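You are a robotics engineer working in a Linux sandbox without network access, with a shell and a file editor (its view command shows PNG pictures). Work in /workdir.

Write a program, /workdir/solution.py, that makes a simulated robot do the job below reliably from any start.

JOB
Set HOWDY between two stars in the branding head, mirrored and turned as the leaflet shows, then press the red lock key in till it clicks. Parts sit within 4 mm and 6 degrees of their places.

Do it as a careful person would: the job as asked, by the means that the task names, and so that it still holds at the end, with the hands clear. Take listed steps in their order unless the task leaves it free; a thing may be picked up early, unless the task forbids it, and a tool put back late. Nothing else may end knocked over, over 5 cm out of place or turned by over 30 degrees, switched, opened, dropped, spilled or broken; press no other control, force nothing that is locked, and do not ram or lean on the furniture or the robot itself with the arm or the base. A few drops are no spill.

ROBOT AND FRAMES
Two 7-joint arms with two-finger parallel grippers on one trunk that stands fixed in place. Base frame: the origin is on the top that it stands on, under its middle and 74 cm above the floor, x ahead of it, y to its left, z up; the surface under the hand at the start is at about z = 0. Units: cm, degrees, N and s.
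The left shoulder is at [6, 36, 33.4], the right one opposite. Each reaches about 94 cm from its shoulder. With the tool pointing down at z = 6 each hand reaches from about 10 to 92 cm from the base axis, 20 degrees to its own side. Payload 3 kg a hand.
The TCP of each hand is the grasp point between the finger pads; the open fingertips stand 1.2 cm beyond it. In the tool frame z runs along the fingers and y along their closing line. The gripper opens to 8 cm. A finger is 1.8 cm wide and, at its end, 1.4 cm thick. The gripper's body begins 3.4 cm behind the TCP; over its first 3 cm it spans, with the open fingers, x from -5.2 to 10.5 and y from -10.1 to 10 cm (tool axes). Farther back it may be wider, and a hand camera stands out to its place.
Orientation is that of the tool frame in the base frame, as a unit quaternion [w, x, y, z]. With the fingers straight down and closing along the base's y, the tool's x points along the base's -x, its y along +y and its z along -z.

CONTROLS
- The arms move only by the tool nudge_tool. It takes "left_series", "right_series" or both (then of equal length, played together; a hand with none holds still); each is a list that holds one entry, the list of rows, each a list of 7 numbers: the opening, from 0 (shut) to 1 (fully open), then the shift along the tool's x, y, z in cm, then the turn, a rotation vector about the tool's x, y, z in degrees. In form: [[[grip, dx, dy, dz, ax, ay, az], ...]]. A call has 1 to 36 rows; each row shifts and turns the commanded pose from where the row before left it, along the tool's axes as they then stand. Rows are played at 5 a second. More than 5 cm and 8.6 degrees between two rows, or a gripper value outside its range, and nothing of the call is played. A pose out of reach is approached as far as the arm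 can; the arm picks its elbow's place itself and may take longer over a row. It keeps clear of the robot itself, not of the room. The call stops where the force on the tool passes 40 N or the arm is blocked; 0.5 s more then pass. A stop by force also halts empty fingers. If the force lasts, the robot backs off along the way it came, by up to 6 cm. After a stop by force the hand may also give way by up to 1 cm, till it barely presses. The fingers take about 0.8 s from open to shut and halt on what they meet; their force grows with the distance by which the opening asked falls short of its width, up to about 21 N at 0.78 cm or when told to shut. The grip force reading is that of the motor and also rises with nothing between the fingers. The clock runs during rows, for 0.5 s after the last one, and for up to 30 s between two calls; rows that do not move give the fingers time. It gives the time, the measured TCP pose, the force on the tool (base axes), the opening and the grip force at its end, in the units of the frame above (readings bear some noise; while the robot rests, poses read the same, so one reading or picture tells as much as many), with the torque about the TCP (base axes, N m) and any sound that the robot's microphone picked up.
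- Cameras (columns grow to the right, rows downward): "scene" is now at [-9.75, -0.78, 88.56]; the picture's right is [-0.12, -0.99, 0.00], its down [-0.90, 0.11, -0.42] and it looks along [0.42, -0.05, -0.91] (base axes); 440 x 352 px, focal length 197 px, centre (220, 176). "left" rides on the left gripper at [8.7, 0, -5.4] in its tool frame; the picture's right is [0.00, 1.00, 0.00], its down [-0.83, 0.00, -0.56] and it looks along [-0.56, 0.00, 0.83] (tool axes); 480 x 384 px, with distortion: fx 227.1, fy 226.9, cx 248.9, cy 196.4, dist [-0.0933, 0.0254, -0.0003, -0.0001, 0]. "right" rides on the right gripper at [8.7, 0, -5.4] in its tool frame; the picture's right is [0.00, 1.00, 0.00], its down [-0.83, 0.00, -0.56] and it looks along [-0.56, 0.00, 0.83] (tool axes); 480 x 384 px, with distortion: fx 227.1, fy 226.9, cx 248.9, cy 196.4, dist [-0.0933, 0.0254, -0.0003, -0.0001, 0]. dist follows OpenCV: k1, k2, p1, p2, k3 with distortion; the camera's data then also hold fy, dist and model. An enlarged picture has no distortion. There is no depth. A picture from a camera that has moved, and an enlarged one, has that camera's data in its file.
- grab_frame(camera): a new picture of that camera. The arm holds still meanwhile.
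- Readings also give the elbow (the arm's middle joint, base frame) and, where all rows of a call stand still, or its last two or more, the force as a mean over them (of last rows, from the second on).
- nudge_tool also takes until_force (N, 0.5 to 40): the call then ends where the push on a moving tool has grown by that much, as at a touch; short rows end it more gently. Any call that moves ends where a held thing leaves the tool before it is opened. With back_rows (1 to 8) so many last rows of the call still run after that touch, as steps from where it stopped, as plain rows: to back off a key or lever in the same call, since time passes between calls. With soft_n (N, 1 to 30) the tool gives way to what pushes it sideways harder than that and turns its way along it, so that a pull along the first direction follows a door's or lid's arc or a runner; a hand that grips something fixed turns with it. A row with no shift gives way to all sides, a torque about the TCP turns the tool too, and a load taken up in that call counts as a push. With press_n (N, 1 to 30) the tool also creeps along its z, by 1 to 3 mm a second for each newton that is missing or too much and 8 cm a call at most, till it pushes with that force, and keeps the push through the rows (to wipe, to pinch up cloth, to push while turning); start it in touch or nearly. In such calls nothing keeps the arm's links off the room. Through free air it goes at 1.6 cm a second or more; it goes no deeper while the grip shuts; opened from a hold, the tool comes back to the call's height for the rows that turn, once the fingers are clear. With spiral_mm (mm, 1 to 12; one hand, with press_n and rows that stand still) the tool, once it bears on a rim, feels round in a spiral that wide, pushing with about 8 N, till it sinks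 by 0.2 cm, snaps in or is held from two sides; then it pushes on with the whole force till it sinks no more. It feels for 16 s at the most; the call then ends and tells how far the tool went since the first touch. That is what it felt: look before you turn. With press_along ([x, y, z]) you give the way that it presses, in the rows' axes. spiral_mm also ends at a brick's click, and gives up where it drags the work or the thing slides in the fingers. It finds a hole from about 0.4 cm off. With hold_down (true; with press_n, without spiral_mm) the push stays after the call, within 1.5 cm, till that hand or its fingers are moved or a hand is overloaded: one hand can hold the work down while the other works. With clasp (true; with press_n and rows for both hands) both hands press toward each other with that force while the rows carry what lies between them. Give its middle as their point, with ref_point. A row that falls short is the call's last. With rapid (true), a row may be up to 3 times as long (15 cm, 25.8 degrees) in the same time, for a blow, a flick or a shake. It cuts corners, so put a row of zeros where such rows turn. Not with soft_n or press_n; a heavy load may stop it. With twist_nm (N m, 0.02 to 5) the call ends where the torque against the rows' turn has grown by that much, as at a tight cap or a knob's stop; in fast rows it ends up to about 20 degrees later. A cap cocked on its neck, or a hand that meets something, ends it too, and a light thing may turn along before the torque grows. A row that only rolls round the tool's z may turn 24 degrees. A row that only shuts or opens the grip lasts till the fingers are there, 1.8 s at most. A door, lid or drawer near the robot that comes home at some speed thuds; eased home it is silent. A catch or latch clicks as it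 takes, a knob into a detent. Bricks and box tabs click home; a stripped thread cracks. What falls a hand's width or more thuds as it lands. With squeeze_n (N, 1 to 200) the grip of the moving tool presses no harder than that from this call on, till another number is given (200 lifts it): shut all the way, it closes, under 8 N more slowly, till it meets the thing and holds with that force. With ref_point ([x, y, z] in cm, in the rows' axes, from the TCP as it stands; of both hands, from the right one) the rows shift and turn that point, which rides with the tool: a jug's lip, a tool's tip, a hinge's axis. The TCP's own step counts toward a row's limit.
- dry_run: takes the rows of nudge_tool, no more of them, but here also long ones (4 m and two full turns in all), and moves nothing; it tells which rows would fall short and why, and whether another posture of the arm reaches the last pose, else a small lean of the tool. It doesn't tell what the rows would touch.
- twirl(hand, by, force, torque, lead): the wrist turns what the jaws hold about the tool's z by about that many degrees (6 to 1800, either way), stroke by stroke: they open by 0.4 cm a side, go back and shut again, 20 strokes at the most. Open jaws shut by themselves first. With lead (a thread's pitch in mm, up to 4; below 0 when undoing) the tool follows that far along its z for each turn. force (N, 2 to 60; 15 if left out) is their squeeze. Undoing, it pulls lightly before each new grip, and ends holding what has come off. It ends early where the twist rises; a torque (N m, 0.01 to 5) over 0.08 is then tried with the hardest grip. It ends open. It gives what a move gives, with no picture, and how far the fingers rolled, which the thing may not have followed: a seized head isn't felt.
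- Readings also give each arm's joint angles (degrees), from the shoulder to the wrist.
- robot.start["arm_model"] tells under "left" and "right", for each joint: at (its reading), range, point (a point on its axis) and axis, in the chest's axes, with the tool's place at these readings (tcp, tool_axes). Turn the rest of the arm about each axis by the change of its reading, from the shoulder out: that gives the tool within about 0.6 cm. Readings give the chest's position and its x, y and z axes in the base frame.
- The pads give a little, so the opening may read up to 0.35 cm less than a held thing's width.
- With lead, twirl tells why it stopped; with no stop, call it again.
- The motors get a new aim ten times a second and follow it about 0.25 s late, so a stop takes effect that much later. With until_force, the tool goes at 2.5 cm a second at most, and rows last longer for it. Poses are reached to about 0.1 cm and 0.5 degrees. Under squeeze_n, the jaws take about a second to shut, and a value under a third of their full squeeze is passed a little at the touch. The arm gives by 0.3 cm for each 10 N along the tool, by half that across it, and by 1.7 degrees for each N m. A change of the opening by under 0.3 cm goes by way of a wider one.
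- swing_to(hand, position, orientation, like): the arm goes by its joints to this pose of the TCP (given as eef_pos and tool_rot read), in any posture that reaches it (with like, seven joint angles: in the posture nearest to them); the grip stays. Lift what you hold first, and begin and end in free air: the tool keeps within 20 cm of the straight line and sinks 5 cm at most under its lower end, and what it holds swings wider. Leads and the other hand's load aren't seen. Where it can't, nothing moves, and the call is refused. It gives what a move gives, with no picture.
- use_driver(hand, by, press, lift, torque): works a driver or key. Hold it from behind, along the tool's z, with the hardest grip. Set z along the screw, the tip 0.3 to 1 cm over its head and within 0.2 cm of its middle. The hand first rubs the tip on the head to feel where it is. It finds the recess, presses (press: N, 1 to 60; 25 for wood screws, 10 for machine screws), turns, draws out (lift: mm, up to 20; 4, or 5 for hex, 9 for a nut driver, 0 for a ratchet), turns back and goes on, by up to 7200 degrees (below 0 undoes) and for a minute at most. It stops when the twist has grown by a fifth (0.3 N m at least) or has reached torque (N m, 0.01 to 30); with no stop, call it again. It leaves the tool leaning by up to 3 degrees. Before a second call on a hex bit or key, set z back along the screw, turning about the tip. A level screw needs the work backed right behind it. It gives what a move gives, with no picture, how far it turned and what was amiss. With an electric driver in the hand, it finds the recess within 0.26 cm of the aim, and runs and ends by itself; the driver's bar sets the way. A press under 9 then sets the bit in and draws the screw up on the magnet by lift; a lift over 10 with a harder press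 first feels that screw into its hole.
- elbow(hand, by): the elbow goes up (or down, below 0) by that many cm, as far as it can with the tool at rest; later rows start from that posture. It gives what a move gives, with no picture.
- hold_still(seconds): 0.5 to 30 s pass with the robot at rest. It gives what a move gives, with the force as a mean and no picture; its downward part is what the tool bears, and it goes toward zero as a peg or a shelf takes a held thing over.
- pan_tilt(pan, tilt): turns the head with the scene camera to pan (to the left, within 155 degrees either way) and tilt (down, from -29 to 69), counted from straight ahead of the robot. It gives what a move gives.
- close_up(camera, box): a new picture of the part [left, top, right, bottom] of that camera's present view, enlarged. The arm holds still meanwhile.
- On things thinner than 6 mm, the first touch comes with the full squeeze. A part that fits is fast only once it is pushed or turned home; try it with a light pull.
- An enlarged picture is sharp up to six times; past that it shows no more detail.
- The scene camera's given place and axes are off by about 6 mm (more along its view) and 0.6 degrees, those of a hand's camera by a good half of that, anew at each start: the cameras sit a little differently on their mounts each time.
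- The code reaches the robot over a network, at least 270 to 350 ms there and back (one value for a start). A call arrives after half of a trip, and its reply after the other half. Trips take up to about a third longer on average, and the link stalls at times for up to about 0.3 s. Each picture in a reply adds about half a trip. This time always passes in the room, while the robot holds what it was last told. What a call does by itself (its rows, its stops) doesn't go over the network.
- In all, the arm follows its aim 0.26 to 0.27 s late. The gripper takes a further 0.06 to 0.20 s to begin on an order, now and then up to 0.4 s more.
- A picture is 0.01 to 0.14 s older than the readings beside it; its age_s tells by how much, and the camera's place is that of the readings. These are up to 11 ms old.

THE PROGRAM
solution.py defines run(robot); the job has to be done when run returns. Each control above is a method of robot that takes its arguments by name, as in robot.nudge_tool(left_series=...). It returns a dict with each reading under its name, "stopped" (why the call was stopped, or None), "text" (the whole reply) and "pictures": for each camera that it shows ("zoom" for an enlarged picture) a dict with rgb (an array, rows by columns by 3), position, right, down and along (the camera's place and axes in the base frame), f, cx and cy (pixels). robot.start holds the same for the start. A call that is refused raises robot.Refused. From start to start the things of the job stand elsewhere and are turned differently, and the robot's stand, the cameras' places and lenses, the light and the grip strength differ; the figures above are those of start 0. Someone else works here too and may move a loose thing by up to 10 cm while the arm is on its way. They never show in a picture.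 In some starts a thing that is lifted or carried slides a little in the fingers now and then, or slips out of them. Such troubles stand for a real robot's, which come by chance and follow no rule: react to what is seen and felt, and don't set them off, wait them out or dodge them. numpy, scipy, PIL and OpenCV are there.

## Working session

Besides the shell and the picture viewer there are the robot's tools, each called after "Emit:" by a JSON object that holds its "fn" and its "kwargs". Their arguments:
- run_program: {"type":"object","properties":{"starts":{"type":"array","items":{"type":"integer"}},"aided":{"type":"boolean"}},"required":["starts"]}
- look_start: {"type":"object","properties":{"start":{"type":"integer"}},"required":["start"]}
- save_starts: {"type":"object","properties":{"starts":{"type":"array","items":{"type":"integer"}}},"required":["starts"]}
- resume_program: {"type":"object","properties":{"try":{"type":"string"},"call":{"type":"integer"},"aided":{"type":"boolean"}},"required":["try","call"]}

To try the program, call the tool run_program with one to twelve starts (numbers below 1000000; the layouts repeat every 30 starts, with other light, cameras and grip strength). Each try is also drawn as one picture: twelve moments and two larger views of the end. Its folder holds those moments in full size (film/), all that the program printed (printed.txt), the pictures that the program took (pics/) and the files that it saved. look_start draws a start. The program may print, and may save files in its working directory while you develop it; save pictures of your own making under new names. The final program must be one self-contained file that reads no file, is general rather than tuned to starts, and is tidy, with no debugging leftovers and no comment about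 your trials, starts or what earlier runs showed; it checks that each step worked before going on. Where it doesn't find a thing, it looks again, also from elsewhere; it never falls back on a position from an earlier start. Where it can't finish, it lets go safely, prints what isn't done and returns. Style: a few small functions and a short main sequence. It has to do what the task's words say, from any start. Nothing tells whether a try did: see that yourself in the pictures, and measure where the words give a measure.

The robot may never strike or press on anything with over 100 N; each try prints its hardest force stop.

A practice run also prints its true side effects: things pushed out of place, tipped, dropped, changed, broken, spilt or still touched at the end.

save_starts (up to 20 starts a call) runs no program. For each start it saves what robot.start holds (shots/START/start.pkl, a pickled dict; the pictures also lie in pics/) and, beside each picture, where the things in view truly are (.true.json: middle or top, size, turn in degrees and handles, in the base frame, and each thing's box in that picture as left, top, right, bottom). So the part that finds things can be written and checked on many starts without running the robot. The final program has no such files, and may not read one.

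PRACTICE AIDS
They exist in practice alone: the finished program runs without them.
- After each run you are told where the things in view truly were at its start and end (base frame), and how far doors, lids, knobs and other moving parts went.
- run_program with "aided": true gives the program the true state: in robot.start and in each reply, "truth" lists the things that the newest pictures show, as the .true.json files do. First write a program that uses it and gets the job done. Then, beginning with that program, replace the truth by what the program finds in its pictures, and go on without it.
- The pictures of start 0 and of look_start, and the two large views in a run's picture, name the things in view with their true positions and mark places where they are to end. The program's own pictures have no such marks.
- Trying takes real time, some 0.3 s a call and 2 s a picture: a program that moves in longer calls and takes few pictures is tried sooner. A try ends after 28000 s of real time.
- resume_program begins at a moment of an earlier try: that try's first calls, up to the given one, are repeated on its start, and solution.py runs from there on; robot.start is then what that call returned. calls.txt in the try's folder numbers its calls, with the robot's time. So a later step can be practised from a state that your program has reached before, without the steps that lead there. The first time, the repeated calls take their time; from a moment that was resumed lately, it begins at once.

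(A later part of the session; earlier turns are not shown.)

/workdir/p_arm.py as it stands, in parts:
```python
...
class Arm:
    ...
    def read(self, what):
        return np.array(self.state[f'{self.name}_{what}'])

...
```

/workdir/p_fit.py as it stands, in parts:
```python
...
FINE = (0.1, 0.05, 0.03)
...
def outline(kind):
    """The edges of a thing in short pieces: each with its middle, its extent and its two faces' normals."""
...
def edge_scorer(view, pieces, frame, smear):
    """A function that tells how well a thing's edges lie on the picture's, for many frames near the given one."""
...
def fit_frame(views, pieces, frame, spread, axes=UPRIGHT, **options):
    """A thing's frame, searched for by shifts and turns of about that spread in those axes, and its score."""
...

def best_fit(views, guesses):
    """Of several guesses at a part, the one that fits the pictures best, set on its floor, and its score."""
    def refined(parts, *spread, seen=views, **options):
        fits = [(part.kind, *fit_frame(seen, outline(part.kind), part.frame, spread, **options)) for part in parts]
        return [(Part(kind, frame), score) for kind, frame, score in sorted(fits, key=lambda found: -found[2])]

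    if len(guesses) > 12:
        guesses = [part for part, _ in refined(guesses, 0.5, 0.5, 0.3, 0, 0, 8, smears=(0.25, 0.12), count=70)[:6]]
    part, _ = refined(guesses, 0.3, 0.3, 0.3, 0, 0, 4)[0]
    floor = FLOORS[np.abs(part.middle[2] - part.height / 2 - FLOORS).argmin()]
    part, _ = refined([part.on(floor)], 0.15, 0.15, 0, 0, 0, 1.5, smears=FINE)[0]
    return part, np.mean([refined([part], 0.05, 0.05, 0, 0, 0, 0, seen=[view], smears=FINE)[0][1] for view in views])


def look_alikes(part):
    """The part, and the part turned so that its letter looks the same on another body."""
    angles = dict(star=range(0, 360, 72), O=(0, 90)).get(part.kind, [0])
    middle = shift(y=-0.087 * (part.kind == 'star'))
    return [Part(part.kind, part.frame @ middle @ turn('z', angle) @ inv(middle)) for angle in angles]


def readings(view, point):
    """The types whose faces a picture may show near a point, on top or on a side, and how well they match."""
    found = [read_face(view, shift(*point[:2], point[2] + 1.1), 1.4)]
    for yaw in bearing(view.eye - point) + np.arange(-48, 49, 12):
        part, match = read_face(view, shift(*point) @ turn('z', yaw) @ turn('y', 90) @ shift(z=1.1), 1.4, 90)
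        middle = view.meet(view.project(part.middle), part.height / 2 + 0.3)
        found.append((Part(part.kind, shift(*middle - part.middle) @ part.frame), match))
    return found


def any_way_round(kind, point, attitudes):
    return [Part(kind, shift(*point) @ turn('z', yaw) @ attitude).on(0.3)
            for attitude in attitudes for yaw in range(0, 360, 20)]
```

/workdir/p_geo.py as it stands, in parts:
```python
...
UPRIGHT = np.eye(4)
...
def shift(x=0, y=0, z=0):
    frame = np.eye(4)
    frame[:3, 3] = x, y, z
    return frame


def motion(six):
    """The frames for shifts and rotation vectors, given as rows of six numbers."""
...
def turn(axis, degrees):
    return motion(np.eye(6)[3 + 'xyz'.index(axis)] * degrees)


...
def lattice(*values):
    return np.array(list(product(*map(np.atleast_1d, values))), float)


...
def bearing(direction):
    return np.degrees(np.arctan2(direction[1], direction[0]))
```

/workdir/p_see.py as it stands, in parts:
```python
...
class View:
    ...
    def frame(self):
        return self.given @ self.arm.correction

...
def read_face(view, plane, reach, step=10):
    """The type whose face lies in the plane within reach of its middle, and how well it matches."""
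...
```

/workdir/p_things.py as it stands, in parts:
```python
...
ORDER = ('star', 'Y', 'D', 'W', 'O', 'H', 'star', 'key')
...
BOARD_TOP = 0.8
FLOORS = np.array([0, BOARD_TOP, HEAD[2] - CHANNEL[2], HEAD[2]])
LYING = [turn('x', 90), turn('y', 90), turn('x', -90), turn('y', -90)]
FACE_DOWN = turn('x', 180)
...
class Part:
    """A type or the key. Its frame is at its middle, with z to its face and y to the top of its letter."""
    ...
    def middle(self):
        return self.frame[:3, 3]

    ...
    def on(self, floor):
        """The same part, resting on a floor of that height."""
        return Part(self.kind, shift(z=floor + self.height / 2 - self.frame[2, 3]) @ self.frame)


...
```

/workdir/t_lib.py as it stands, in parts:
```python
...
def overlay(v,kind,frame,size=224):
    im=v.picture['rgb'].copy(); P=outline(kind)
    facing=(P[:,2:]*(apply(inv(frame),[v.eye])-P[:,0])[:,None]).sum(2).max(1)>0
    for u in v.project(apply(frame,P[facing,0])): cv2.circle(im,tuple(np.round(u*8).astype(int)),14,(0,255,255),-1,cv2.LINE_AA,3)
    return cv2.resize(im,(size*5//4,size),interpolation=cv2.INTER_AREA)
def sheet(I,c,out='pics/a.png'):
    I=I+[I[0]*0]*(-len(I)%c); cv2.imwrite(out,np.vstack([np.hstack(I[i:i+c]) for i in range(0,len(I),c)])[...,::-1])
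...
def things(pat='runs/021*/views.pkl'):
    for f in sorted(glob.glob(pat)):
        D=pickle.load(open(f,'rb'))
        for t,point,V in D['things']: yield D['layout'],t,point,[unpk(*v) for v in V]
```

```bash
cd /workdir && cat dev_log.py t_lib.py t_plan.py exp4.py t_probe.py
```

```text
# ---- dev only
import pickle, time, traceback
np.set_printoptions(precision=2,suppress=True,linewidth=170)
LOG=open('log.txt','w'); SHEET=[]; STATE={}; KEEP=[]
def log(*a):
    print('%5.0f'%max([x.state['time'] for x in STATE['b'].arms] if 'b' in STATE else [0]),*a,file=LOG,flush=True)
def overlay(v,kind,frame,text):
    im=v.picture['rgb'].copy(); P=outline(kind) if isinstance(kind,str) else kind
    facing=(P[:,2:]*(apply(inv(frame),[v.eye])-P[:,0])[:,None]).sum(2).max(1)>0
    for u in np.clip(v.project(apply(frame,P[facing,0])),-999,999): cv2.circle(im,tuple(np.round(u*8).astype(int).tolist()),12,(0,255,255),-1,cv2.LINE_AA,3)
    im=cv2.resize(im,(260,208),interpolation=cv2.INTER_AREA); cv2.putText(im,text,(3,14),0,.45,(255,255,0),1,cv2.LINE_AA); SHEET.append(im)
def wrap(name,after=None,before=None,owner=None):
    f=getattr(owner,name) if owner else globals()[name]
    def g(*a,**k):
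        if before: before(*a,**k)
        r=f(*a,**k)
        if after: after(r,*a,**k)
        return r
    setattr(owner,name,g) if owner else globals().__setitem__(name,g)
def who():
    return [s.name for s in traceback.extract_stack() if s.name not in('g','who','<lambda>','<listcomp>','ff','refined')][-1]
def ff(r,views,kind,frame,spread,*a,**k):
    w=who()
    if w=='best_fit': return
    g=gap(frame,r[0]); log('  ',w,'s %.2f'%r[1],g[0],g[1].round(1),'#%d'%len(SHEET)); overlay(views[-1],kind,r[0],'%d %s %.2f'%(len(SHEET),w,r[1]))
    KEEP.append((w,[(v.picture,v.arm.correction) for v in views],kind,frame,spread,a,r))
def bf(r,views,guesses):
    log('   best_fit',len(views),len(guesses),r[0].kind,'s %.2f'%r[1],r[0].middle,r[0].frame[2,:3].round(),'%.0f'%bearing(r[0].frame[:,0]),'#%d'%len(SHEET))
    overlay(views[-1],r[0].kind,r[0].frame,'%d insp %.2f'%(len(SHEET),r[1]))
    KEEP.append(('best_fit',[(v.picture,v.arm.correction) for v in views],[(g.kind,g.frame) for g in guesses],(r[0].kind,r[0].frame,r[1])))
def cal(r,views,_,place,spread,**k):
    if len(spread)==9:
        log('cal',r[0][0],r[1]); KEEP.append(('cal',[(v.picture,v.arm.correction) for v in views],STATE['b'].head,r))
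        for v in views[::4]: overlay(v,'head',place(r[0],v)[0],'%d cal'%len(SHEET))
wrap('fit_frame',ff); wrap('best_fit',bf); wrap('fit',cal)
wrap('__init__',lambda r,b,robot:STATE.update(b=b),owner=Bench)
wrap('overview',lambda r,b:KEEP.append(('tiles',[(v.picture,v.arm.name) for v in r])))
wrap('list_parts',lambda r,b,v:log('parts',[(p.kind,*p.middle[:2].round(1).tolist(),round(p.frame[2,2])) for p in b.loose],'seated',len(b.seated),'head',b.head[:2,3],'%.1f'%bearing(b.head[:,0])))
wrap('next_carry',lambda r,b,p:log('PLAN',p.kind,r[0].arm.name,'cost %.1f'%r[0].cost,'last',r[1],r[0].goal[:3,3],'lean %.0f'%np.degrees(np.arcsin((p.frame@r[0].grip)[2,0])),'grip',r[0].grip[:3,3],r[0].above_start.round()))
def mv(r,a,goal,step=3,**k):
    if a.state['stopped'] or step<0.3: log('     move',a.name,k,'step',step,'left',goal[:3,3]-a.tcp[:3,3],'F',a.read('wrist_force'),str(a.state['stopped'])[:40],a.state.get('heard') or '')
wrap('move',mv,owner=Arm)
wrap('set_grip',lambda r,a,o:log('     grip',r) if o==0 else 0,owner=Arm)
wrap('call',lambda r,a,c,**k:log('HEARD',c,a.state['heard']) if a.state.get('heard') else 0,owner=Arm)
wrap('__init__',lambda r,s,*a:log('SETBACK',*a),owner=Setback)
def sw(r,a,goal):
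    d=np.abs(a.joints-goal).max()
    if d>15: log('   swing off by %.0f'%d,a.joints.round(),goal.round())
wrap('swing',sw,owner=Arm)
_run=run
def run(robot):
    t0=time.time()
    try: _run(robot)
    except Exception: print(traceback.format_exc()[-900:])
    print('real %.0f s, sim %.0f s'%(time.time()-t0,max(a.state['time'] for a in STATE['b'].arms)))
    for n in range(0,len(SHEET),36):
        I=SHEET[n:n+36]; I=I+[I[0]*0]*(-len(I)%6); cv2.imwrite('sheet%d.jpg'%(n//36),np.vstack([np.hstack(I[i:i+6]) for i in range(0,len(I),6)])[...,::-1])
    for k in KEEP:
        for pic,_ in k[1]:
            if isinstance(pic['rgb'],np.ndarray) and pic['rgb'].ndim==3: pic['rgb']=cv2.imencode('.jpg',pic['rgb'],[1,95])[1]
    pickle.dump(KEEP,open('keep.pkl','wb'))
exec(''.join(open(f).read() for f in('p_geo.py','p_arm.py','p_things.py','p_see.py','p_fit.py','p_survey.py','p_plan.py','p_look.py','p_job.py','dev_truth.py')))
import pickle,glob,time,sys
from types import SimpleNamespace as NS
LAY=pickle.load(open('layouts.pkl','rb'))
def tiles():
    for f in sorted(glob.glob('runs/00[689]*/data.pkl')+glob.glob('runs/01[01]*/data.pkl')):
        d=pickle.load(open(f,'rb')); n=int(f.split('start')[1].split('/')[0])
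        yield n,[View(e['pic'],NS(correction=np.eye(4))) for e in d['log'] if e['tag']=='tile'],LAY[n%30]

CAL=pickle.load(open('cal0.pkl','rb'))
def closeups():
    for f in sorted(glob.glob('runs/00[89]*/data.pkl')):
        d=pickle.load(open(f,'rb')); G={}
        for e in d['log']:
            if e['tag']!='tile' and (f,e['hand']) in CAL:
                t=e['tag'][1]; G.setdefault((t['name'],tuple(t['centre']),e['hand']),(t,[]))[1].append((e['tag'][0],View(e['pic'],NS(correction=CAL[f,e['hand']]))))
        for k,(t,V) in G.items(): yield f,k[2],t,V
def overlay(v,kind,frame,size=224):
    im=v.picture['rgb'].copy(); P=outline(kind)
    facing=(P[:,2:]*(apply(inv(frame),[v.eye])-P[:,0])[:,None]).sum(2).max(1)>0
    for u in v.project(apply(frame,P[facing,0])): cv2.circle(im,tuple(np.round(u*8).astype(int)),14,(0,255,255),-1,cv2.LINE_AA,3)
    return cv2.resize(im,(size*5//4,size),interpolation=cv2.INTER_AREA)
def sheet(I,c,out='pics/a.png'):
    I=I+[I[0]*0]*(-len(I)%c); cv2.imwrite(out,np.vstack([np.hstack(I[i:i+c]) for i in range(0,len(I),c)])[...,::-1])
def unpk(p,c,*_):
    p=dict(p); p['rgb']=cv2.imdecode(p['rgb'],1); return View(p,NS(correction=c))
def things(pat='runs/021*/views.pkl'):
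    for f in sorted(glob.glob(pat)):
        D=pickle.load(open(f,'rb'))
        for t,point,V in D['things']: yield D['layout'],t,point,[unpk(*v) for v in V]
import sys,os; MODE=os.environ.get("MODE")
exec(''.join(open(f).read() for f in('p_geo.py','p_arm.py','p_things.py','p_see.py','p_plan.py','dev_truth.py')))
import pickle,time
class R: pass
L=pickle.load(open('layouts.pkl','rb'))
for k in (map(int,sys.argv[1:]) if sys.argv[1:] else range(30)):
    r=R(); r.start=pickle.load(open(f'shots/{k}/start.pkl','rb')); b=Bench(r); truth_bench(b,L[k]); t0=time.time(); out=[]
    for kind in ORDER:
        p=next(p for p in b.loose if p.kind==kind); o=kind+('*' if p.frame[2,2]<.5 else '')+':'
        for i in range(4):
            try: w,n=next_carry(b,p)
            except Setback: w=None
            if not w: o+='FAIL(%.0f,%.0f)'%tuple(p.frame[:2,3]); break
            lean=np.degrees(np.arcsin((p.frame@w.grip)[2,0]))
            o+='%s%s%.1f%s%s '%('~' if np.abs(w.grip[:3,1]).max()<.99 else '',w.arm.name[0],w.cost,'' if abs(lean)<1 else '/%d'%round(lean),'!' if max(abs(w.above_start[4]),abs(w.above_goal[4]))>100 else '@' if w.above_start[1]>60 and w.above_start[3]>140 else '')
            for q0,q1 in((w.arm.home,w.above_start),(w.above_start,w.above_goal),(w.above_goal,w.arm.home)):
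                st=w.arm.state,w.arm.other.state; w.arm.state={w.arm.name+'_joint angles':q0}; w.arm.other.state={w.arm.other.name+'_joint angles':w.arm.other.home}
                rt=w.arm.route(q1,True); o+='X' if rt is None else 'v' if len(rt)>2 else ''; w.arm.state,w.arm.other.state=st
            p.frame=settled(p,w.goal)
            if n==1: break
        b.loose.remove(p); b.seated.append(kind); out.append(o)
    print(k,'%.0fs'%(time.time()-t0),''.join(out),flush=True)
TRUTH={1: ([39.3, -2.0], [('O', [34.0, -37.9, 1.0], True, 113.0), ('key', [22.4, -27.9, 2.5], False, 5.0), ('Y', [27.6, -26.7, 2.0], False, -30.0)]), 4: ([37.9, -12.8], [('W', [39.3, -45.2, 1.0], True, -9.0), ('star', [21.9, 21.5, 1.0], True, -11.0), ('star', [23.7, -33.2, 1.2], False, 36.0), ('H', [41.4, 9.3, 1.2], False, 43.0)]), 8: ([33.6, 8.2], [('W', [37.0, -21.7, 1.2], True, -24.0), ('O', [31.1, -5.4, 1.0], True, 162.0), ('E', [38.4, 24.5, 2.0], False, -97.0), ('star', [27.3, -22.3, 2.0], False, 8.0)]), 9: ([38.7, 0.0], [('O', [32.4, -18.4, 1.0], True, -146.0), ('E', [37.6, 15.3, 2.0], False, -90.0), ('A', [37.6, 25.7, 2.0], False, -90.0)]), 10: ([39.6, -12.0], [('Y', [22.1, -27.4, 1.0], True, 70.0), ('A', [32.2, 13.0, 2.0], False, -95.0), ('D', [25.0, 1.1, 2.0], False, 75.0)]), 13: ([39.4, 6.5], [('key', [35.4, -5.0, 1.0], True, -166.0), ('D', [44.4, 19.9, 1.2], False, -136.0), ('O', [24.5, -12.8, 1.2], False, 11.0)]), 14: ([40.1, 0.5], [('key', [29.6, -12.3, 0.7], True, -38.0), ('D', [24.7, 23.0, 0.8], True, 35.0), ('star', [18.8, -20.3, 1.2], False, -130.0), ('E', [37.6, 15.3, 2.0], False, -90.0)]), 15: ([39.1, 10.5], [('D', [43.8, 29.2, 1.0], True, 84.0), ('E', [37.6, 25.3, 2.0], False, -90.0), ('W', [30.9, -4.1, 1.2], False, 85.0)]), 17: ([38.4, 6.8], [('W', [38.1, -25.4, 1.2], True, -31.0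), ('star', [36.9, 45.2, 1.1], True, 80.0), ('E', [34.6, 29.0, 2.0], False, -84.0), ('key', [25.4, -15.4, 2.5], False, 19.0)]), 21: ([40.2, 10.4], [('key', [25.7, -2.3, 1.0], True, 166.0), ('star', [46.1, -4.0, 1.2], False, -139.0), ('H', [20.3, 23.9, 1.2], False, 146.0)]), 22: ([40.1, -1.2], [('W', [36.0, -12.2, 1.0], True, 6.0), ('star', [51.0, 25.7, 1.2], False, 109.0), ('star', [24.8, -3.4, 1.2], False, 107.0)]), 23: ([28.4, -4.7], [('D', [33.8, 30.0, 0.8], True, -53.0), ('H', [29.4, 25.5, 0.9], True, 176.0), ('E', [41.4, 13.4, 2.0], False, -95.0), ('star', [32.9, -27.9, 2.0], False, 129.0)]), 24: ([39.4, 3.0], [('W', [36.6, -14.7, 1.0], True, 124.0), ('star', [30.4, 30.4, 2.0], False, 1.0), ('star', [32.5, -28.4, 2.0], False, -55.0)]), 25: ([39.6, -12.0], [('D', [27.0, 5.5, 0.8], True, -130.0), ('E', [37.4, 8.5, 2.0], False, -106.0), ('A', [40.2, 18.6, 2.0], False, -106.0)]), 26: ([39.2, 9.4], [('D', [49.9, 36.0, 0.8], True, 173.0), ('L', [37.2, 32.8, 2.0], False, -89.0), ('A', [44.3, 38.2, 2.0], False, -89.0)]), 28: ([39.6, 3.0], [('star', [28.4, 13.1, 1.1], True, 104.0), ('star', [15.9, -29.5, 1.1], True, -22.0), ('H', [43.3, 16.1, 1.2], False, 70.0), ('D', [45.4, 22.2, 1.2], False, -96.0)])}

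import pickle,time
def pk(v):
    p=dict(v.picture); p['rgb']=cv2.imencode('.jpg',p['rgb'],[1,96])[1]; return p,v.arm.correction,v.arm.name
def run(robot):
    b=Bench(robot); clear_hands(b); globals()['list_parts']=lambda b,v:D.update(tiles=[pk(x) for x in v]); D={'things':[]}
    init=Setback.__init__; Setback.__init__=lambda s,*a:(print(*a),init(s,*a))[1]
    survey(b); c=(b.head@shift(0,7.6))[:2,3]; k=min(TRUTH,key=lambda k:norm(c-TRUTH[k][0])); rng=np.random.default_rng(); D['layout']=k; D['head']=b.head; n=[]
    for t in TRUTH[k][1]:
        point=np.r_[t[1][:2]+rng.normal(0,.5,2),1.4]; V=[]; yaws=np.arange(0,360,15)+rng.uniform(0,15)
        while len(yaws) and (aimed:=aim_camera(b,b.arms,point,yaws,50,(24,30,40,55))):
            arm,yaw=aimed; yaws=yaws[np.abs((yaws-yaw+180)%360-180)>35]; V.append(pk(arm.look(point,9)))
        D['things'].append((t,point,V)); n.append(len(V)); pickle.dump(D,open('views.pkl','wb'))
    print(k,n)
exec(open('t_lib.py').read().split('def tiles')[0])
import re,collections
r=NS(start=pickle.load(open('shots/0/start.pkl','rb'))); b=Bench(r); A={a.name:a for a in b.arms}
D=[d for f in glob.glob('runs/0[12][90]*/probe.pkl') for d in pickle.load(open(f,'rb'))]
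def parts(name,q,o):
    arm=A[name]; balls=arm.chain.balls(q[None])[0]; th=arm.other.chain.balls(o[None])[0]
    d=norm(balls[5:,None]-th[None],axis=-1)-RADII[5:,None]-RADII[None]; i,j=np.unravel_index(d.argmin(),d.shape)
    w=box_distance(balls[5:],*b.walls[0])-RADII[5:]
    o=norm(balls[9:,None]-balls[None,:6],axis=-1)-RADII[9:,None]-RADII[None,:6]; k,l=np.unravel_index(o.argmin(),o.shape)
    return 'other %.1f(%d,%d) pole %.1f(%d) own %.1f(%d,%d) room %.0f'%(d.min(),i+5,j,w.min(),w.argmin()+5,o.min(),k+9,l,arm.chain.room(q))
def why(t): 
    m=re.search(r'\(row \d+: ([^;]*)',t); return m[1] if m else t[:40]
if __name__=='__main__':
  print(collections.Counter((d[0],why(d[4])) for d in D))
  for d in D:
    if d[0]=='refused': print('REF',d[1][0],parts(*d[1:4]),d[2].round(),d[4][:20])
```

```bash
cd /workdir && cat > t_id2.py <<'E'
exec(open('t_lib.py').read())
np.set_printoptions(precision=2,suppress=True,linewidth=170)
BLOCK=np.array([p for p in outline('O') if p[0,2]<1.1])
def block_near(views, point):
    steps = np.arange(-2.4, 2.5, 0.2)
    moves = motion(lattice(steps, steps, (0, BOARD_TOP), 0, 0, 0))
    frames = [shift(*point[:2], 1.1) @ turn('z', yaw) for yaw in range(0, 90, 10)]
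    scores = [sum(edge_scorer(view, BLOCK, frame, 0.2)(moves @ frame) for view in views) for frame in frames]
    yaw, move = np.unravel_index(np.argmax(scores), np.shape(scores))
    return moves[move] @ frames[yaw], np.max(scores)/len(views)
def facing(view, plane):
    way=view.eye-plane[:3,3]; return way@plane[:3,2]/norm(way)
def faces(views, block, reach=0.7):
    planes=[block@side@shift(z=1.1) for side in (UPRIGHT,*LYING)]
    return sorted([read_face(v,p,reach,90) for v in views for p in planes if facing(v,p)>0.3],key=lambda f:-f[1])
if __name__=='__main__':
  rng=np.random.default_rng(int(sys.argv[1]) if sys.argv[1:] else 0); I=[]
  for L,t,point,V in things():
    out=[]
    p=np.r_[np.array(t[1][:2])+rng.uniform(-1.5,1.5,2),1.4]
    for n in (2,3,len(V)):
        t0=time.time(); B,s=block_near(V[:n],p); F=faces(V[:n],B)
        out.append('e%.1f,%.1f s%.2f %s%s %.2f'%(norm(B[:2,3]-t[1][:2]),B[2,3]-t[1][2],s,F[0][0].kind,'^' if F[0][0].frame[2,2]>.5 else '_',F[0][1]))
    print(L,t[0],'_' if t[2] else '^',len(V),' | '.join(out),flush=True)
E
OMP_NUM_THREADS=1 python3 t_id2.py
```

```text
1 O _ 7 e0.3,0.1 s1.50 L_ 0.70 | e0.3,0.1 s1.47 L_ 0.70 | e0.2,0.1 s1.17 O_ 0.85
1 key ^ 7 e0.5,-0.6 s0.62 L^ 0.65 | e0.6,-0.6 s0.47 L_ 0.67 | e0.2,-0.6 s0.40 L^ 0.76
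1 Y ^ 7 e0.5,-0.1 s0.97 Y^ 0.90 | e0.5,-0.1 s0.90 Y^ 0.91 | e0.1,-0.1 s0.74 Y^ 0.91
10 Y _ 5 e0.1,0.1 s1.19 L^ 0.62 | e0.1,0.1 s1.15 Y_ 0.80 | e0.1,0.1 s1.01 Y_ 0.80
10 A ^ 7 e0.1,-0.1 s1.40 A^ 0.85 | e0.1,-0.1 s1.33 A^ 0.85 | e0.1,-0.1 s1.32 A^ 0.88
10 D ^ 6 e0.1,-0.1 s1.28 D^ 0.85 | e0.3,-0.1 s1.15 D^ 0.87 | e0.1,-0.1 s1.21 D^ 0.91
14 key _ 7 e0.5,0.4 s0.63 L_ 0.60 | e0.5,0.4 s0.57 L_ 0.76 | e0.6,0.4 s0.58 L_ 0.73
14 D _ 7 e0.3,0.3 s0.65 L_ 0.69 | e0.2,0.3 s0.69 L_ 0.66 | e0.1,0.3 s0.58 D_ 0.89
14 star ^ 6 e0.2,-0.1 s1.31 star^ 0.96 | e0.2,-0.1 s1.27 star^ 0.95 | e0.1,-0.1 s1.13 star^ 0.96
14 E ^ 7 e0.2,-0.1 s0.98 E^ 0.86 | e0.2,-0.1 s0.79 E^ 0.86 | e0.2,-0.1 s0.85 E^ 0.93
17 W _ 7 e0.3,-0.1 s1.27 L_ 0.64 | e0.4,-0.1 s1.25 L_ 0.71 | e0.1,-0.1 s1.22 W_ 0.88
17 star _ 6 e0.1,0.0 s1.58 star_ 0.61 | e0.2,0.0 s1.48 star_ 0.86 | e0.2,0.0 s1.34 star_ 0.93
17 E ^ 7 e0.3,-0.1 s0.83 E^ 0.81 | e0.4,-0.1 s0.89 E^ 0.86 | e0.3,-0.1 s0.78 E^ 0.91
17 key ^ 5 e0.9,-1.4 s0.44 L^ 0.69 | e0.3,-0.6 s0.58 L_ 0.63 | e0.3,-0.6 s0.49 L^ 0.69
22 W _ 8 e0.2,0.1 s1.27 L_ 0.60 | e0.2,0.1 s1.39 L_ 0.66 | e0.1,0.1 s1.20 W_ 0.85
22 star ^ 6 e0.1,-0.1 s1.32 star^ 0.93 | e0.1,-0.1 s1.35 star^ 0.93 | e0.1,-0.1 s1.34 star^ 0.94
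22 star ^ 6 e0.1,-0.1 s1.37 star^ 0.92 | e0.1,-0.1 s1.42 star^ 0.92 | e0.1,-0.1 s1.37 star^ 0.93
23 D _ 6 e0.3,0.3 s0.86 L_ 0.74 | e0.2,0.3 s0.81 L_ 0.76 | e0.2,0.3 s0.80 D_ 0.79
23 H _ 7 e0.4,0.2 s1.17 L_ 0.67 | e0.2,0.2 s1.04 L_ 0.70 | e0.3,0.2 s0.83 H_ 0.88
23 E ^ 7 e0.4,-0.1 s0.97 E^ 0.88 | e0.4,-0.1 s0.78 E^ 0.88 | e0.4,-0.1 s0.81 E^ 0.90
23 star ^ 7 e0.1,-0.1 s1.34 star^ 0.93 | e0.1,-0.1 s1.39 star^ 0.93 | e0.1,-0.1 s1.26 star^ 0.96
24 W _ 8 e0.3,0.1 s1.22 L^ 0.74 | e0.3,0.1 s1.18 W_ 0.90 | e0.1,0.1 s1.19 W_ 0.90
24 star ^ 7 e0.1,-0.1 s1.30 star^ 0.93 | e0.1,-0.1 s1.30 star^ 0.93 | e0.1,-0.1 s1.12 star^ 0.94
24 star ^ 6 e0.0,-0.1 s1.29 star^ 0.88 | e0.0,-0.1 s1.25 star^ 0.90 | e0.0,-0.1 s1.18 star^ 0.90
26 D _ 8 e0.4,0.3 s1.00 D_ 0.83 | e0.2,0.3 s0.84 D_ 0.83 | e0.0,0.3 s0.80 D_ 0.82
26 L ^ 8 e0.4,-0.1 s1.10 L^ 0.90 | e0.4,-0.1 s1.04 L^ 0.93 | e0.4,-0.1 s0.77 L^ 0.93
26 A ^ 7 e0.1,-0.1 s1.36 A^ 0.86 | e0.1,-0.1 s1.42 A^ 0.88 | e0.1,-0.1 s1.39 A^ 0.93
28 star _ 7 e0.2,0.0 s0.97 L_ 0.66 | e0.2,0.0 s1.11 L_ 0.66 | e0.2,0.0 s1.32 star_ 0.77
28 star _ 4 e0.2,0.0 s1.24 L_ 0.80 | e0.1,0.0 s1.09 L^ 0.69 | e0.1,0.0 s1.22 L^ 0.69
28 H ^ 6 e0.2,-0.1 s1.21 H^ 0.92 | e0.1,-0.1 s0.83 H^ 0.94 | e0.2,-0.1 s0.40 H^ 0.92
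28 D ^ 5 e0.1,-0.1 s1.19 D^ 0.91 | e0.3,-0.1 s1.24 D^ 0.93 | e0.1,-0.1 s1.20 D^ 0.94
4 W _ 7 e0.2,0.1 s1.16 L_ 0.65 | e0.2,0.1 s1.15 L_ 0.65 | e0.0,0.1 s1.13 W_ 0.93
4 star _ 6 e0.3,0.1 s1.47 L_ 0.65 | e0.1,0.1 s1.38 star_ 0.89 | e0.1,0.1 s1.29 star_ 0.97
4 star ^ 5 e0.2,-0.1 s1.33 star^ 0.93 | e0.2,-0.1 s1.29 star^ 0.93 | e0.2,-0.1 s1.04 star^ 0.93
4 H ^ 8 e0.0,-0.1 s1.48 H^ 0.85 | e0.0,-0.1 s1.47 H^ 0.86 | e0.0,-0.1 s1.32 H^ 0.94
8 W _ 7 e0.1,-0.1 s1.28 W_ 0.87 | e0.1,-0.1 s1.24 W_ 0.87 | e0.1,-0.1 s1.27 W_ 0.87
8 O _ 8 e0.2,0.1 s1.31 L_ 0.62 | e0.2,0.1 s1.32 L_ 0.63 | e0.2,0.1 s1.26 L_ 0.70
8 E ^ 6 e0.4,-0.1 s0.79 E^ 0.83 | e0.2,-0.1 s0.84 E^ 0.90 | e0.4,-0.1 s0.81 E^ 0.90
8 star ^ 6 e0.1,-0.1 s1.33 star^ 0.94 | e0.2,-0.1 s1.23 star^ 0.93 | e0.2,-0.1 s1.22 star^ 0.93
9 O _ 7 e0.1,0.1 s1.45 L_ 0.60 | e0.1,0.1 s1.40 L_ 0.66 | e0.1,0.1 s1.30 O_ 0.95
9 E ^ 7 e0.4,-0.1 s1.24 E^ 0.92 | e0.4,-0.1 s1.11 E^ 0.92 | e0.2,-0.1 s0.81 E^ 0.92
9 A ^ 6 e0.1,-0.1 s1.42 A^ 0.86 | e0.1,-0.1 s1.44 A^ 0.92 | e0.1,-0.1 s1.40 A^ 0.94
```

```bash
cd /workdir && cat > t_id3.py <<'E'
exec(open('t_id2.py').read().split("if __name__")[0])
def letter_score(views,part):
    P=outline(part.kind); P=P[P[:,0,2]>1.1]; plane=part.frame@shift(z=1.12)
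    return max([fit_frame([v],P,part.frame,(0.05,0.05,0.05,0,0,0),smears=FINE)[1] for v in views if facing(v,plane)>0.3],default=0)
def ncc(views,part):
    plane=part.frame@shift(z=1.12); r=[read_face(v,plane,0.25,90) for v in views if facing(v,plane)>0.3]
    return max([m for p,m in r if p.kind==part.kind],default=0)
rng=np.random.default_rng(int(sys.argv[1]) if sys.argv[1:] else 0); I=[]
for L,t,point,V in things():
    if t[0]=='key' or not t[2]: continue
    out=[]
    p=np.r_[np.array(t[1][:2])+rng.uniform(-1.5,1.5,2),1.4]
    for n in range(2,len(V)+1):
        t0=time.time(); B,s=block_near(V[:n],p); F=faces(V[:n],B)
        part,s=best_fit(V[:n],[f[0] for f in F[:4]])
        out.append('%s%s %.2f/%.2f/%.2f'%(part.kind[:2],'^' if part.frame[2,2]>.5 else '_',s,letter_score(V[:n],part),ncc(V[:n],part)))
    print(L,t[0],' | '.join(out),flush=True)
    if L in(8,28): I+=[overlay(v,part.kind,part.frame,160) for v in V]+[overlay(V[0],'O',B,160)*0]*(8-len(V))
sheet(I,8)
E
OMP_NUM_THREADS=1 python3 t_id3.py
```

```text
1 O L_ 0.73/0.62/0.49 | L_ 0.69/0.63/0.49 | L_ 0.70/0.69/0.46 | O_ 0.95/1.03/0.86 | O_ 0.92/1.03/0.86 | O_ 0.92/1.03/0.86
10 Y L_ 0.64/0.52/0.00 | Y_ 0.90/0.77/0.80 | Y_ 0.90/0.76/0.80 | Y_ 0.87/0.77/0.81
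14 D L_ 0.44/0.45/0.51 | L_ 0.51/0.32/0.58 | L_ 0.52/0.58/0.58 | L_ 0.51/0.58/0.57 | D_ 0.81/0.76/0.85 | D_ 0.79/0.79/0.89
17 W L_ 0.69/0.41/0.55 | W_ 0.90/0.76/0.71 | L_ 0.36/0.18/0.58 | W_ 0.91/0.93/0.86 | W_ 0.92/0.93/0.86 | W_ 0.93/0.93/0.86
17 star st^ 0.72/0.10/0.44 | st_ 0.96/0.91/0.86 | st_ 0.95/0.90/0.84 | st_ 0.91/0.90/0.94 | st_ 0.92/0.89/0.93
22 W L_ 0.52/0.52/0.48 | L_ 0.58/0.54/0.51 | Y_ 0.61/0.60/0.61 | L_ 0.56/0.75/0.67 | W_ 0.88/0.88/0.88 | W_ 0.88/0.88/0.88 | W_ 0.88/0.88/0.88
23 D L_ 0.73/0.16/0.00 | L_ 0.64/0.33/0.41 | L_ 0.53/0.42/0.45 | L_ 0.57/0.46/0.48 | D_ 0.91/0.78/0.78
23 H L_ 0.51/0.50/0.42 | L_ 0.49/0.58/0.48 | L_ 0.48/0.38/0.68 | L_ 0.47/0.49/0.67 | L_ 0.47/0.50/0.67 | H_ 0.82/0.73/0.87
24 W L_ 0.61/0.67/0.00 | W_ 0.96/1.05/0.92 | W_ 0.97/1.06/0.93 | W_ 0.97/1.06/0.93 | W_ 0.96/1.06/0.94 | W_ 0.97/1.06/0.94 | W_ 0.94/1.06/0.94
26 D D_ 0.91/0.97/0.85 | D_ 0.91/0.97/0.85 | D_ 0.92/0.97/0.85 | D_ 0.92/0.97/0.85 | D_ 0.92/0.97/0.85 | D_ 0.92/0.97/0.85 | D_ 0.91/0.97/0.85
28 star L_ 0.58/0.58/0.47 | L_ 0.55/0.77/0.31 | st_ 0.68/0.66/0.79 | st_ 0.73/0.66/0.79 | st_ 0.77/0.66/0.79 | st_ 0.81/0.66/0.79
28 star L_ 0.52/0.50/0.55 | L_ 0.51/0.54/0.47 | L_ 0.59/0.45/0.39
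4 W L_ 0.49/0.58/0.41 | L_ 0.56/0.64/0.43 | W_ 0.92/0.96/0.90 | W_ 0.92/1.02/0.93 | W_ 0.93/1.02/0.92 | W_ 0.93/1.02/0.93
4 star L_ 0.59/0.57/0.40 | st_ 0.94/0.94/0.86 | st_ 0.91/0.95/0.96 | st_ 0.94/0.95/0.96 | st_ 0.91/0.95/0.97
8 W W_ 0.94/0.94/0.89 | W_ 0.91/0.94/0.89 | W_ 0.91/0.94/0.89 | W_ 0.94/0.94/0.89 | W_ 0.93/0.94/0.88 | W_ 0.92/0.94/0.88
8 O L_ 0.70/0.61/0.46 | L_ 0.69/0.56/0.47 | L_ 0.68/0.57/0.47 | L_ 0.69/0.58/0.47 | L_ 0.68/0.57/0.57 | L_ 0.69/0.57/0.57 | L_ 0.67/0.57/0.57
9 O L_ 0.65/0.68/0.54 | L_ 0.63/0.18/0.56 | O_ 1.00/1.12/0.94 | O_ 1.00/1.12/0.95 | O_ 0.99/1.12/0.95 | O_ 0.98/1.12/0.94
```

View /workdir/pics/a.png

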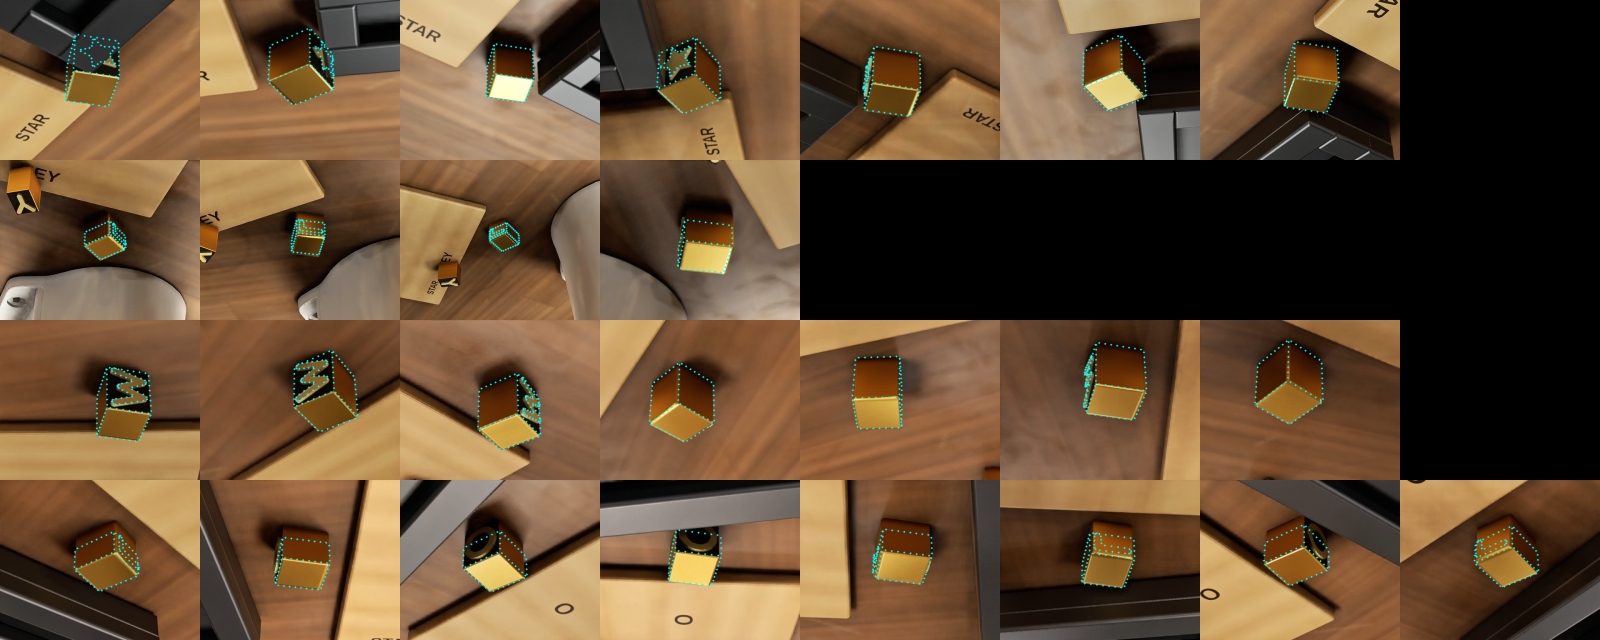

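```bash
cd /workdir && python3 - <<'E'
s=open('p_fit.py').read()
i=s.index('def best_fit'); 
s=s[:i]+'''def best_fit(views, guesses):
    """Of several guesses at a part, the one that fits the pictures best, set on its floor, and its score."""
    def refined(part, *spread, seen=views, **options):
        frame, score = fit_frame(seen, outline(part.kind), part.frame, spread, **options)
        return Part(part.kind, frame), score

    part, _ = max((refined(guess, 0.3, 0.3, 0.3, 0, 0, 4) for guess in guesses), key=lambda found: found[1])
    floor = FLOORS[np.abs(part.middle[2] - part.height / 2 - FLOORS).argmin()]
    part, _ = refined(part.on(floor), 0.15, 0.15, 0, 0, 0, 1.5, smears=FINE)
    return part, np.mean([refined(part, 0.05, 0.05, 0, 0, 0, 0, seen=[view], smears=FINE)[1] for view in views])


def search(views, kinds, frames, reach):
    """Parts of these kinds, each resting within reach of a frame where its edges lie best; the best first."""
    steps, found = np.arange(-reach, reach + 0.1, 0.2), []
    moves = motion(lattice(steps, steps, (0, BOARD_TOP), 0, 0, 0))
    for kind, frame in product(kinds, frames):
        frame = Part(kind, frame).on(0).frame
        scores = sum(edge_scorer(view, outline(kind), frame, 0.2)(moves @ frame) for view in views)
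        found.append((scores.max(), Part(kind, moves[scores.argmax()] @ frame)))
    return [part for _, part in sorted(found, key=lambda pair: -pair[0])]


def turned(point, yaws, attitudes):
    return [shift(*point) @ turn('z', yaw) @ attitude for yaw, attitude in product(yaws, attitudes)]


def find_block(views, point):
    """The frame of the plain block, such as a type on its face, that fits best near a point."""
    return search(views, ['O'], turned(point, range(0, 90, 10), [FACE_DOWN]), 2.4)[0].frame @ FACE_DOWN


def legible_types(views, point):
    """Guesses at the type near a point, from the best reading of its top and its sides."""
    block, read = find_block(views, point), []
    for view, side in product(views, (UPRIGHT, *LYING)):
        plane = block @ side @ shift(z=1.1)
        sight = view.eye - plane[:3, 3]
        if sight @ plane[:3, 2] > 0.3 * norm(sight):
            part, match = read_face(view, plane, 0.7, 90)
            read += [(match, part)] * (match > 0.77 and (side is UPRIGHT or part.kind in ORDER))
    parts = [part for _, part in sorted(read, key=lambda pair: -pair[0])[:3]]
    return parts + [Part('O', part.frame @ turn('z', 90)) for part in parts if part.kind == 'O']


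def illegible_types(views, point, kinds):
    """Guesses at a type near a point that lies with its face hidden, from its size and its blank sides."""
    block = find_block(views, point)
    return search(views, kinds, turned(block[:3, 3], bearing(block[:, 0]) + np.arange(0, 360, 90), ROLLS), 0.4)[:6]


def likely_keys(views, point):
    frames = turned(point, range(0, 180, 12), [UPRIGHT, FACE_DOWN, *LYING])
    return search(views, ['key'], frames, 2)[:6]
'''
open('p_fit.py','w').write(s)
E
cat > t_id3.py <<'E'
exec(open('t_lib.py').read())
np.set_printoptions(precision=2,suppress=True,linewidth=170)
ROLLS=[turn('x',90)@turn('z',a) for a in range(0,360,90)]
rng=np.random.default_rng(int(sys.argv[1]) if sys.argv[1:] else 0); I=[]
for L,t,point,V in things():
    p=np.r_[np.array(t[1][:2])+rng.uniform(-1.5,1.5,2),1.4]; t0=time.time(); out=''
    for n in range(2,len(V)+1):
        G=likely_keys(V[:n],p) if t[0]=='key' else legible_types(V[:n],p)
        if G:
            part,s=best_fit(V[:n],G); out+=' (%s %.2f)'%(part.kind,s)
            if s>0.7: break
    else:
        part,s=best_fit(V,illegible_types(V,p,set(ORDER[:-1]))); out+=' hidden'
    dy=(bearing(part.frame[:,0])-t[3]+180)%360-180
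    print(L,t[0],'_' if t[2] else '^','n',n,'->',part.kind,part.frame[2,:3].round(),'%.2f'%s,part.middle-t[1],'dyaw %.0f'%dy if not t[2] else '',out,'%.1fs'%(time.time()-t0),flush=True)
    if t[2] or t[0]=='key':
        k=np.argsort([-(v.eye-part.middle)@part.frame[:3,2]/norm(v.eye-part.middle) for v in V]); I+=[overlay(V[j],part.kind,part.frame,160) for j in k[:2]]
sheet(I,8)
E
OMP_NUM_THREADS=1 python3 t_id3.py
```

```text
Traceback (most recent call last):
  File "/workdir/t_id3.py", line 8, in <module>
    G=likely_keys(V[:n],p) if t[0]=='key' else legible_types(V[:n],p)
                                               ~~~~~~~~~~~~~^^^^^^^^^
  File "<string>", line 684, in legible_types
TypeError: can't multiply sequence by non-int of type 'numpy.bool'
```

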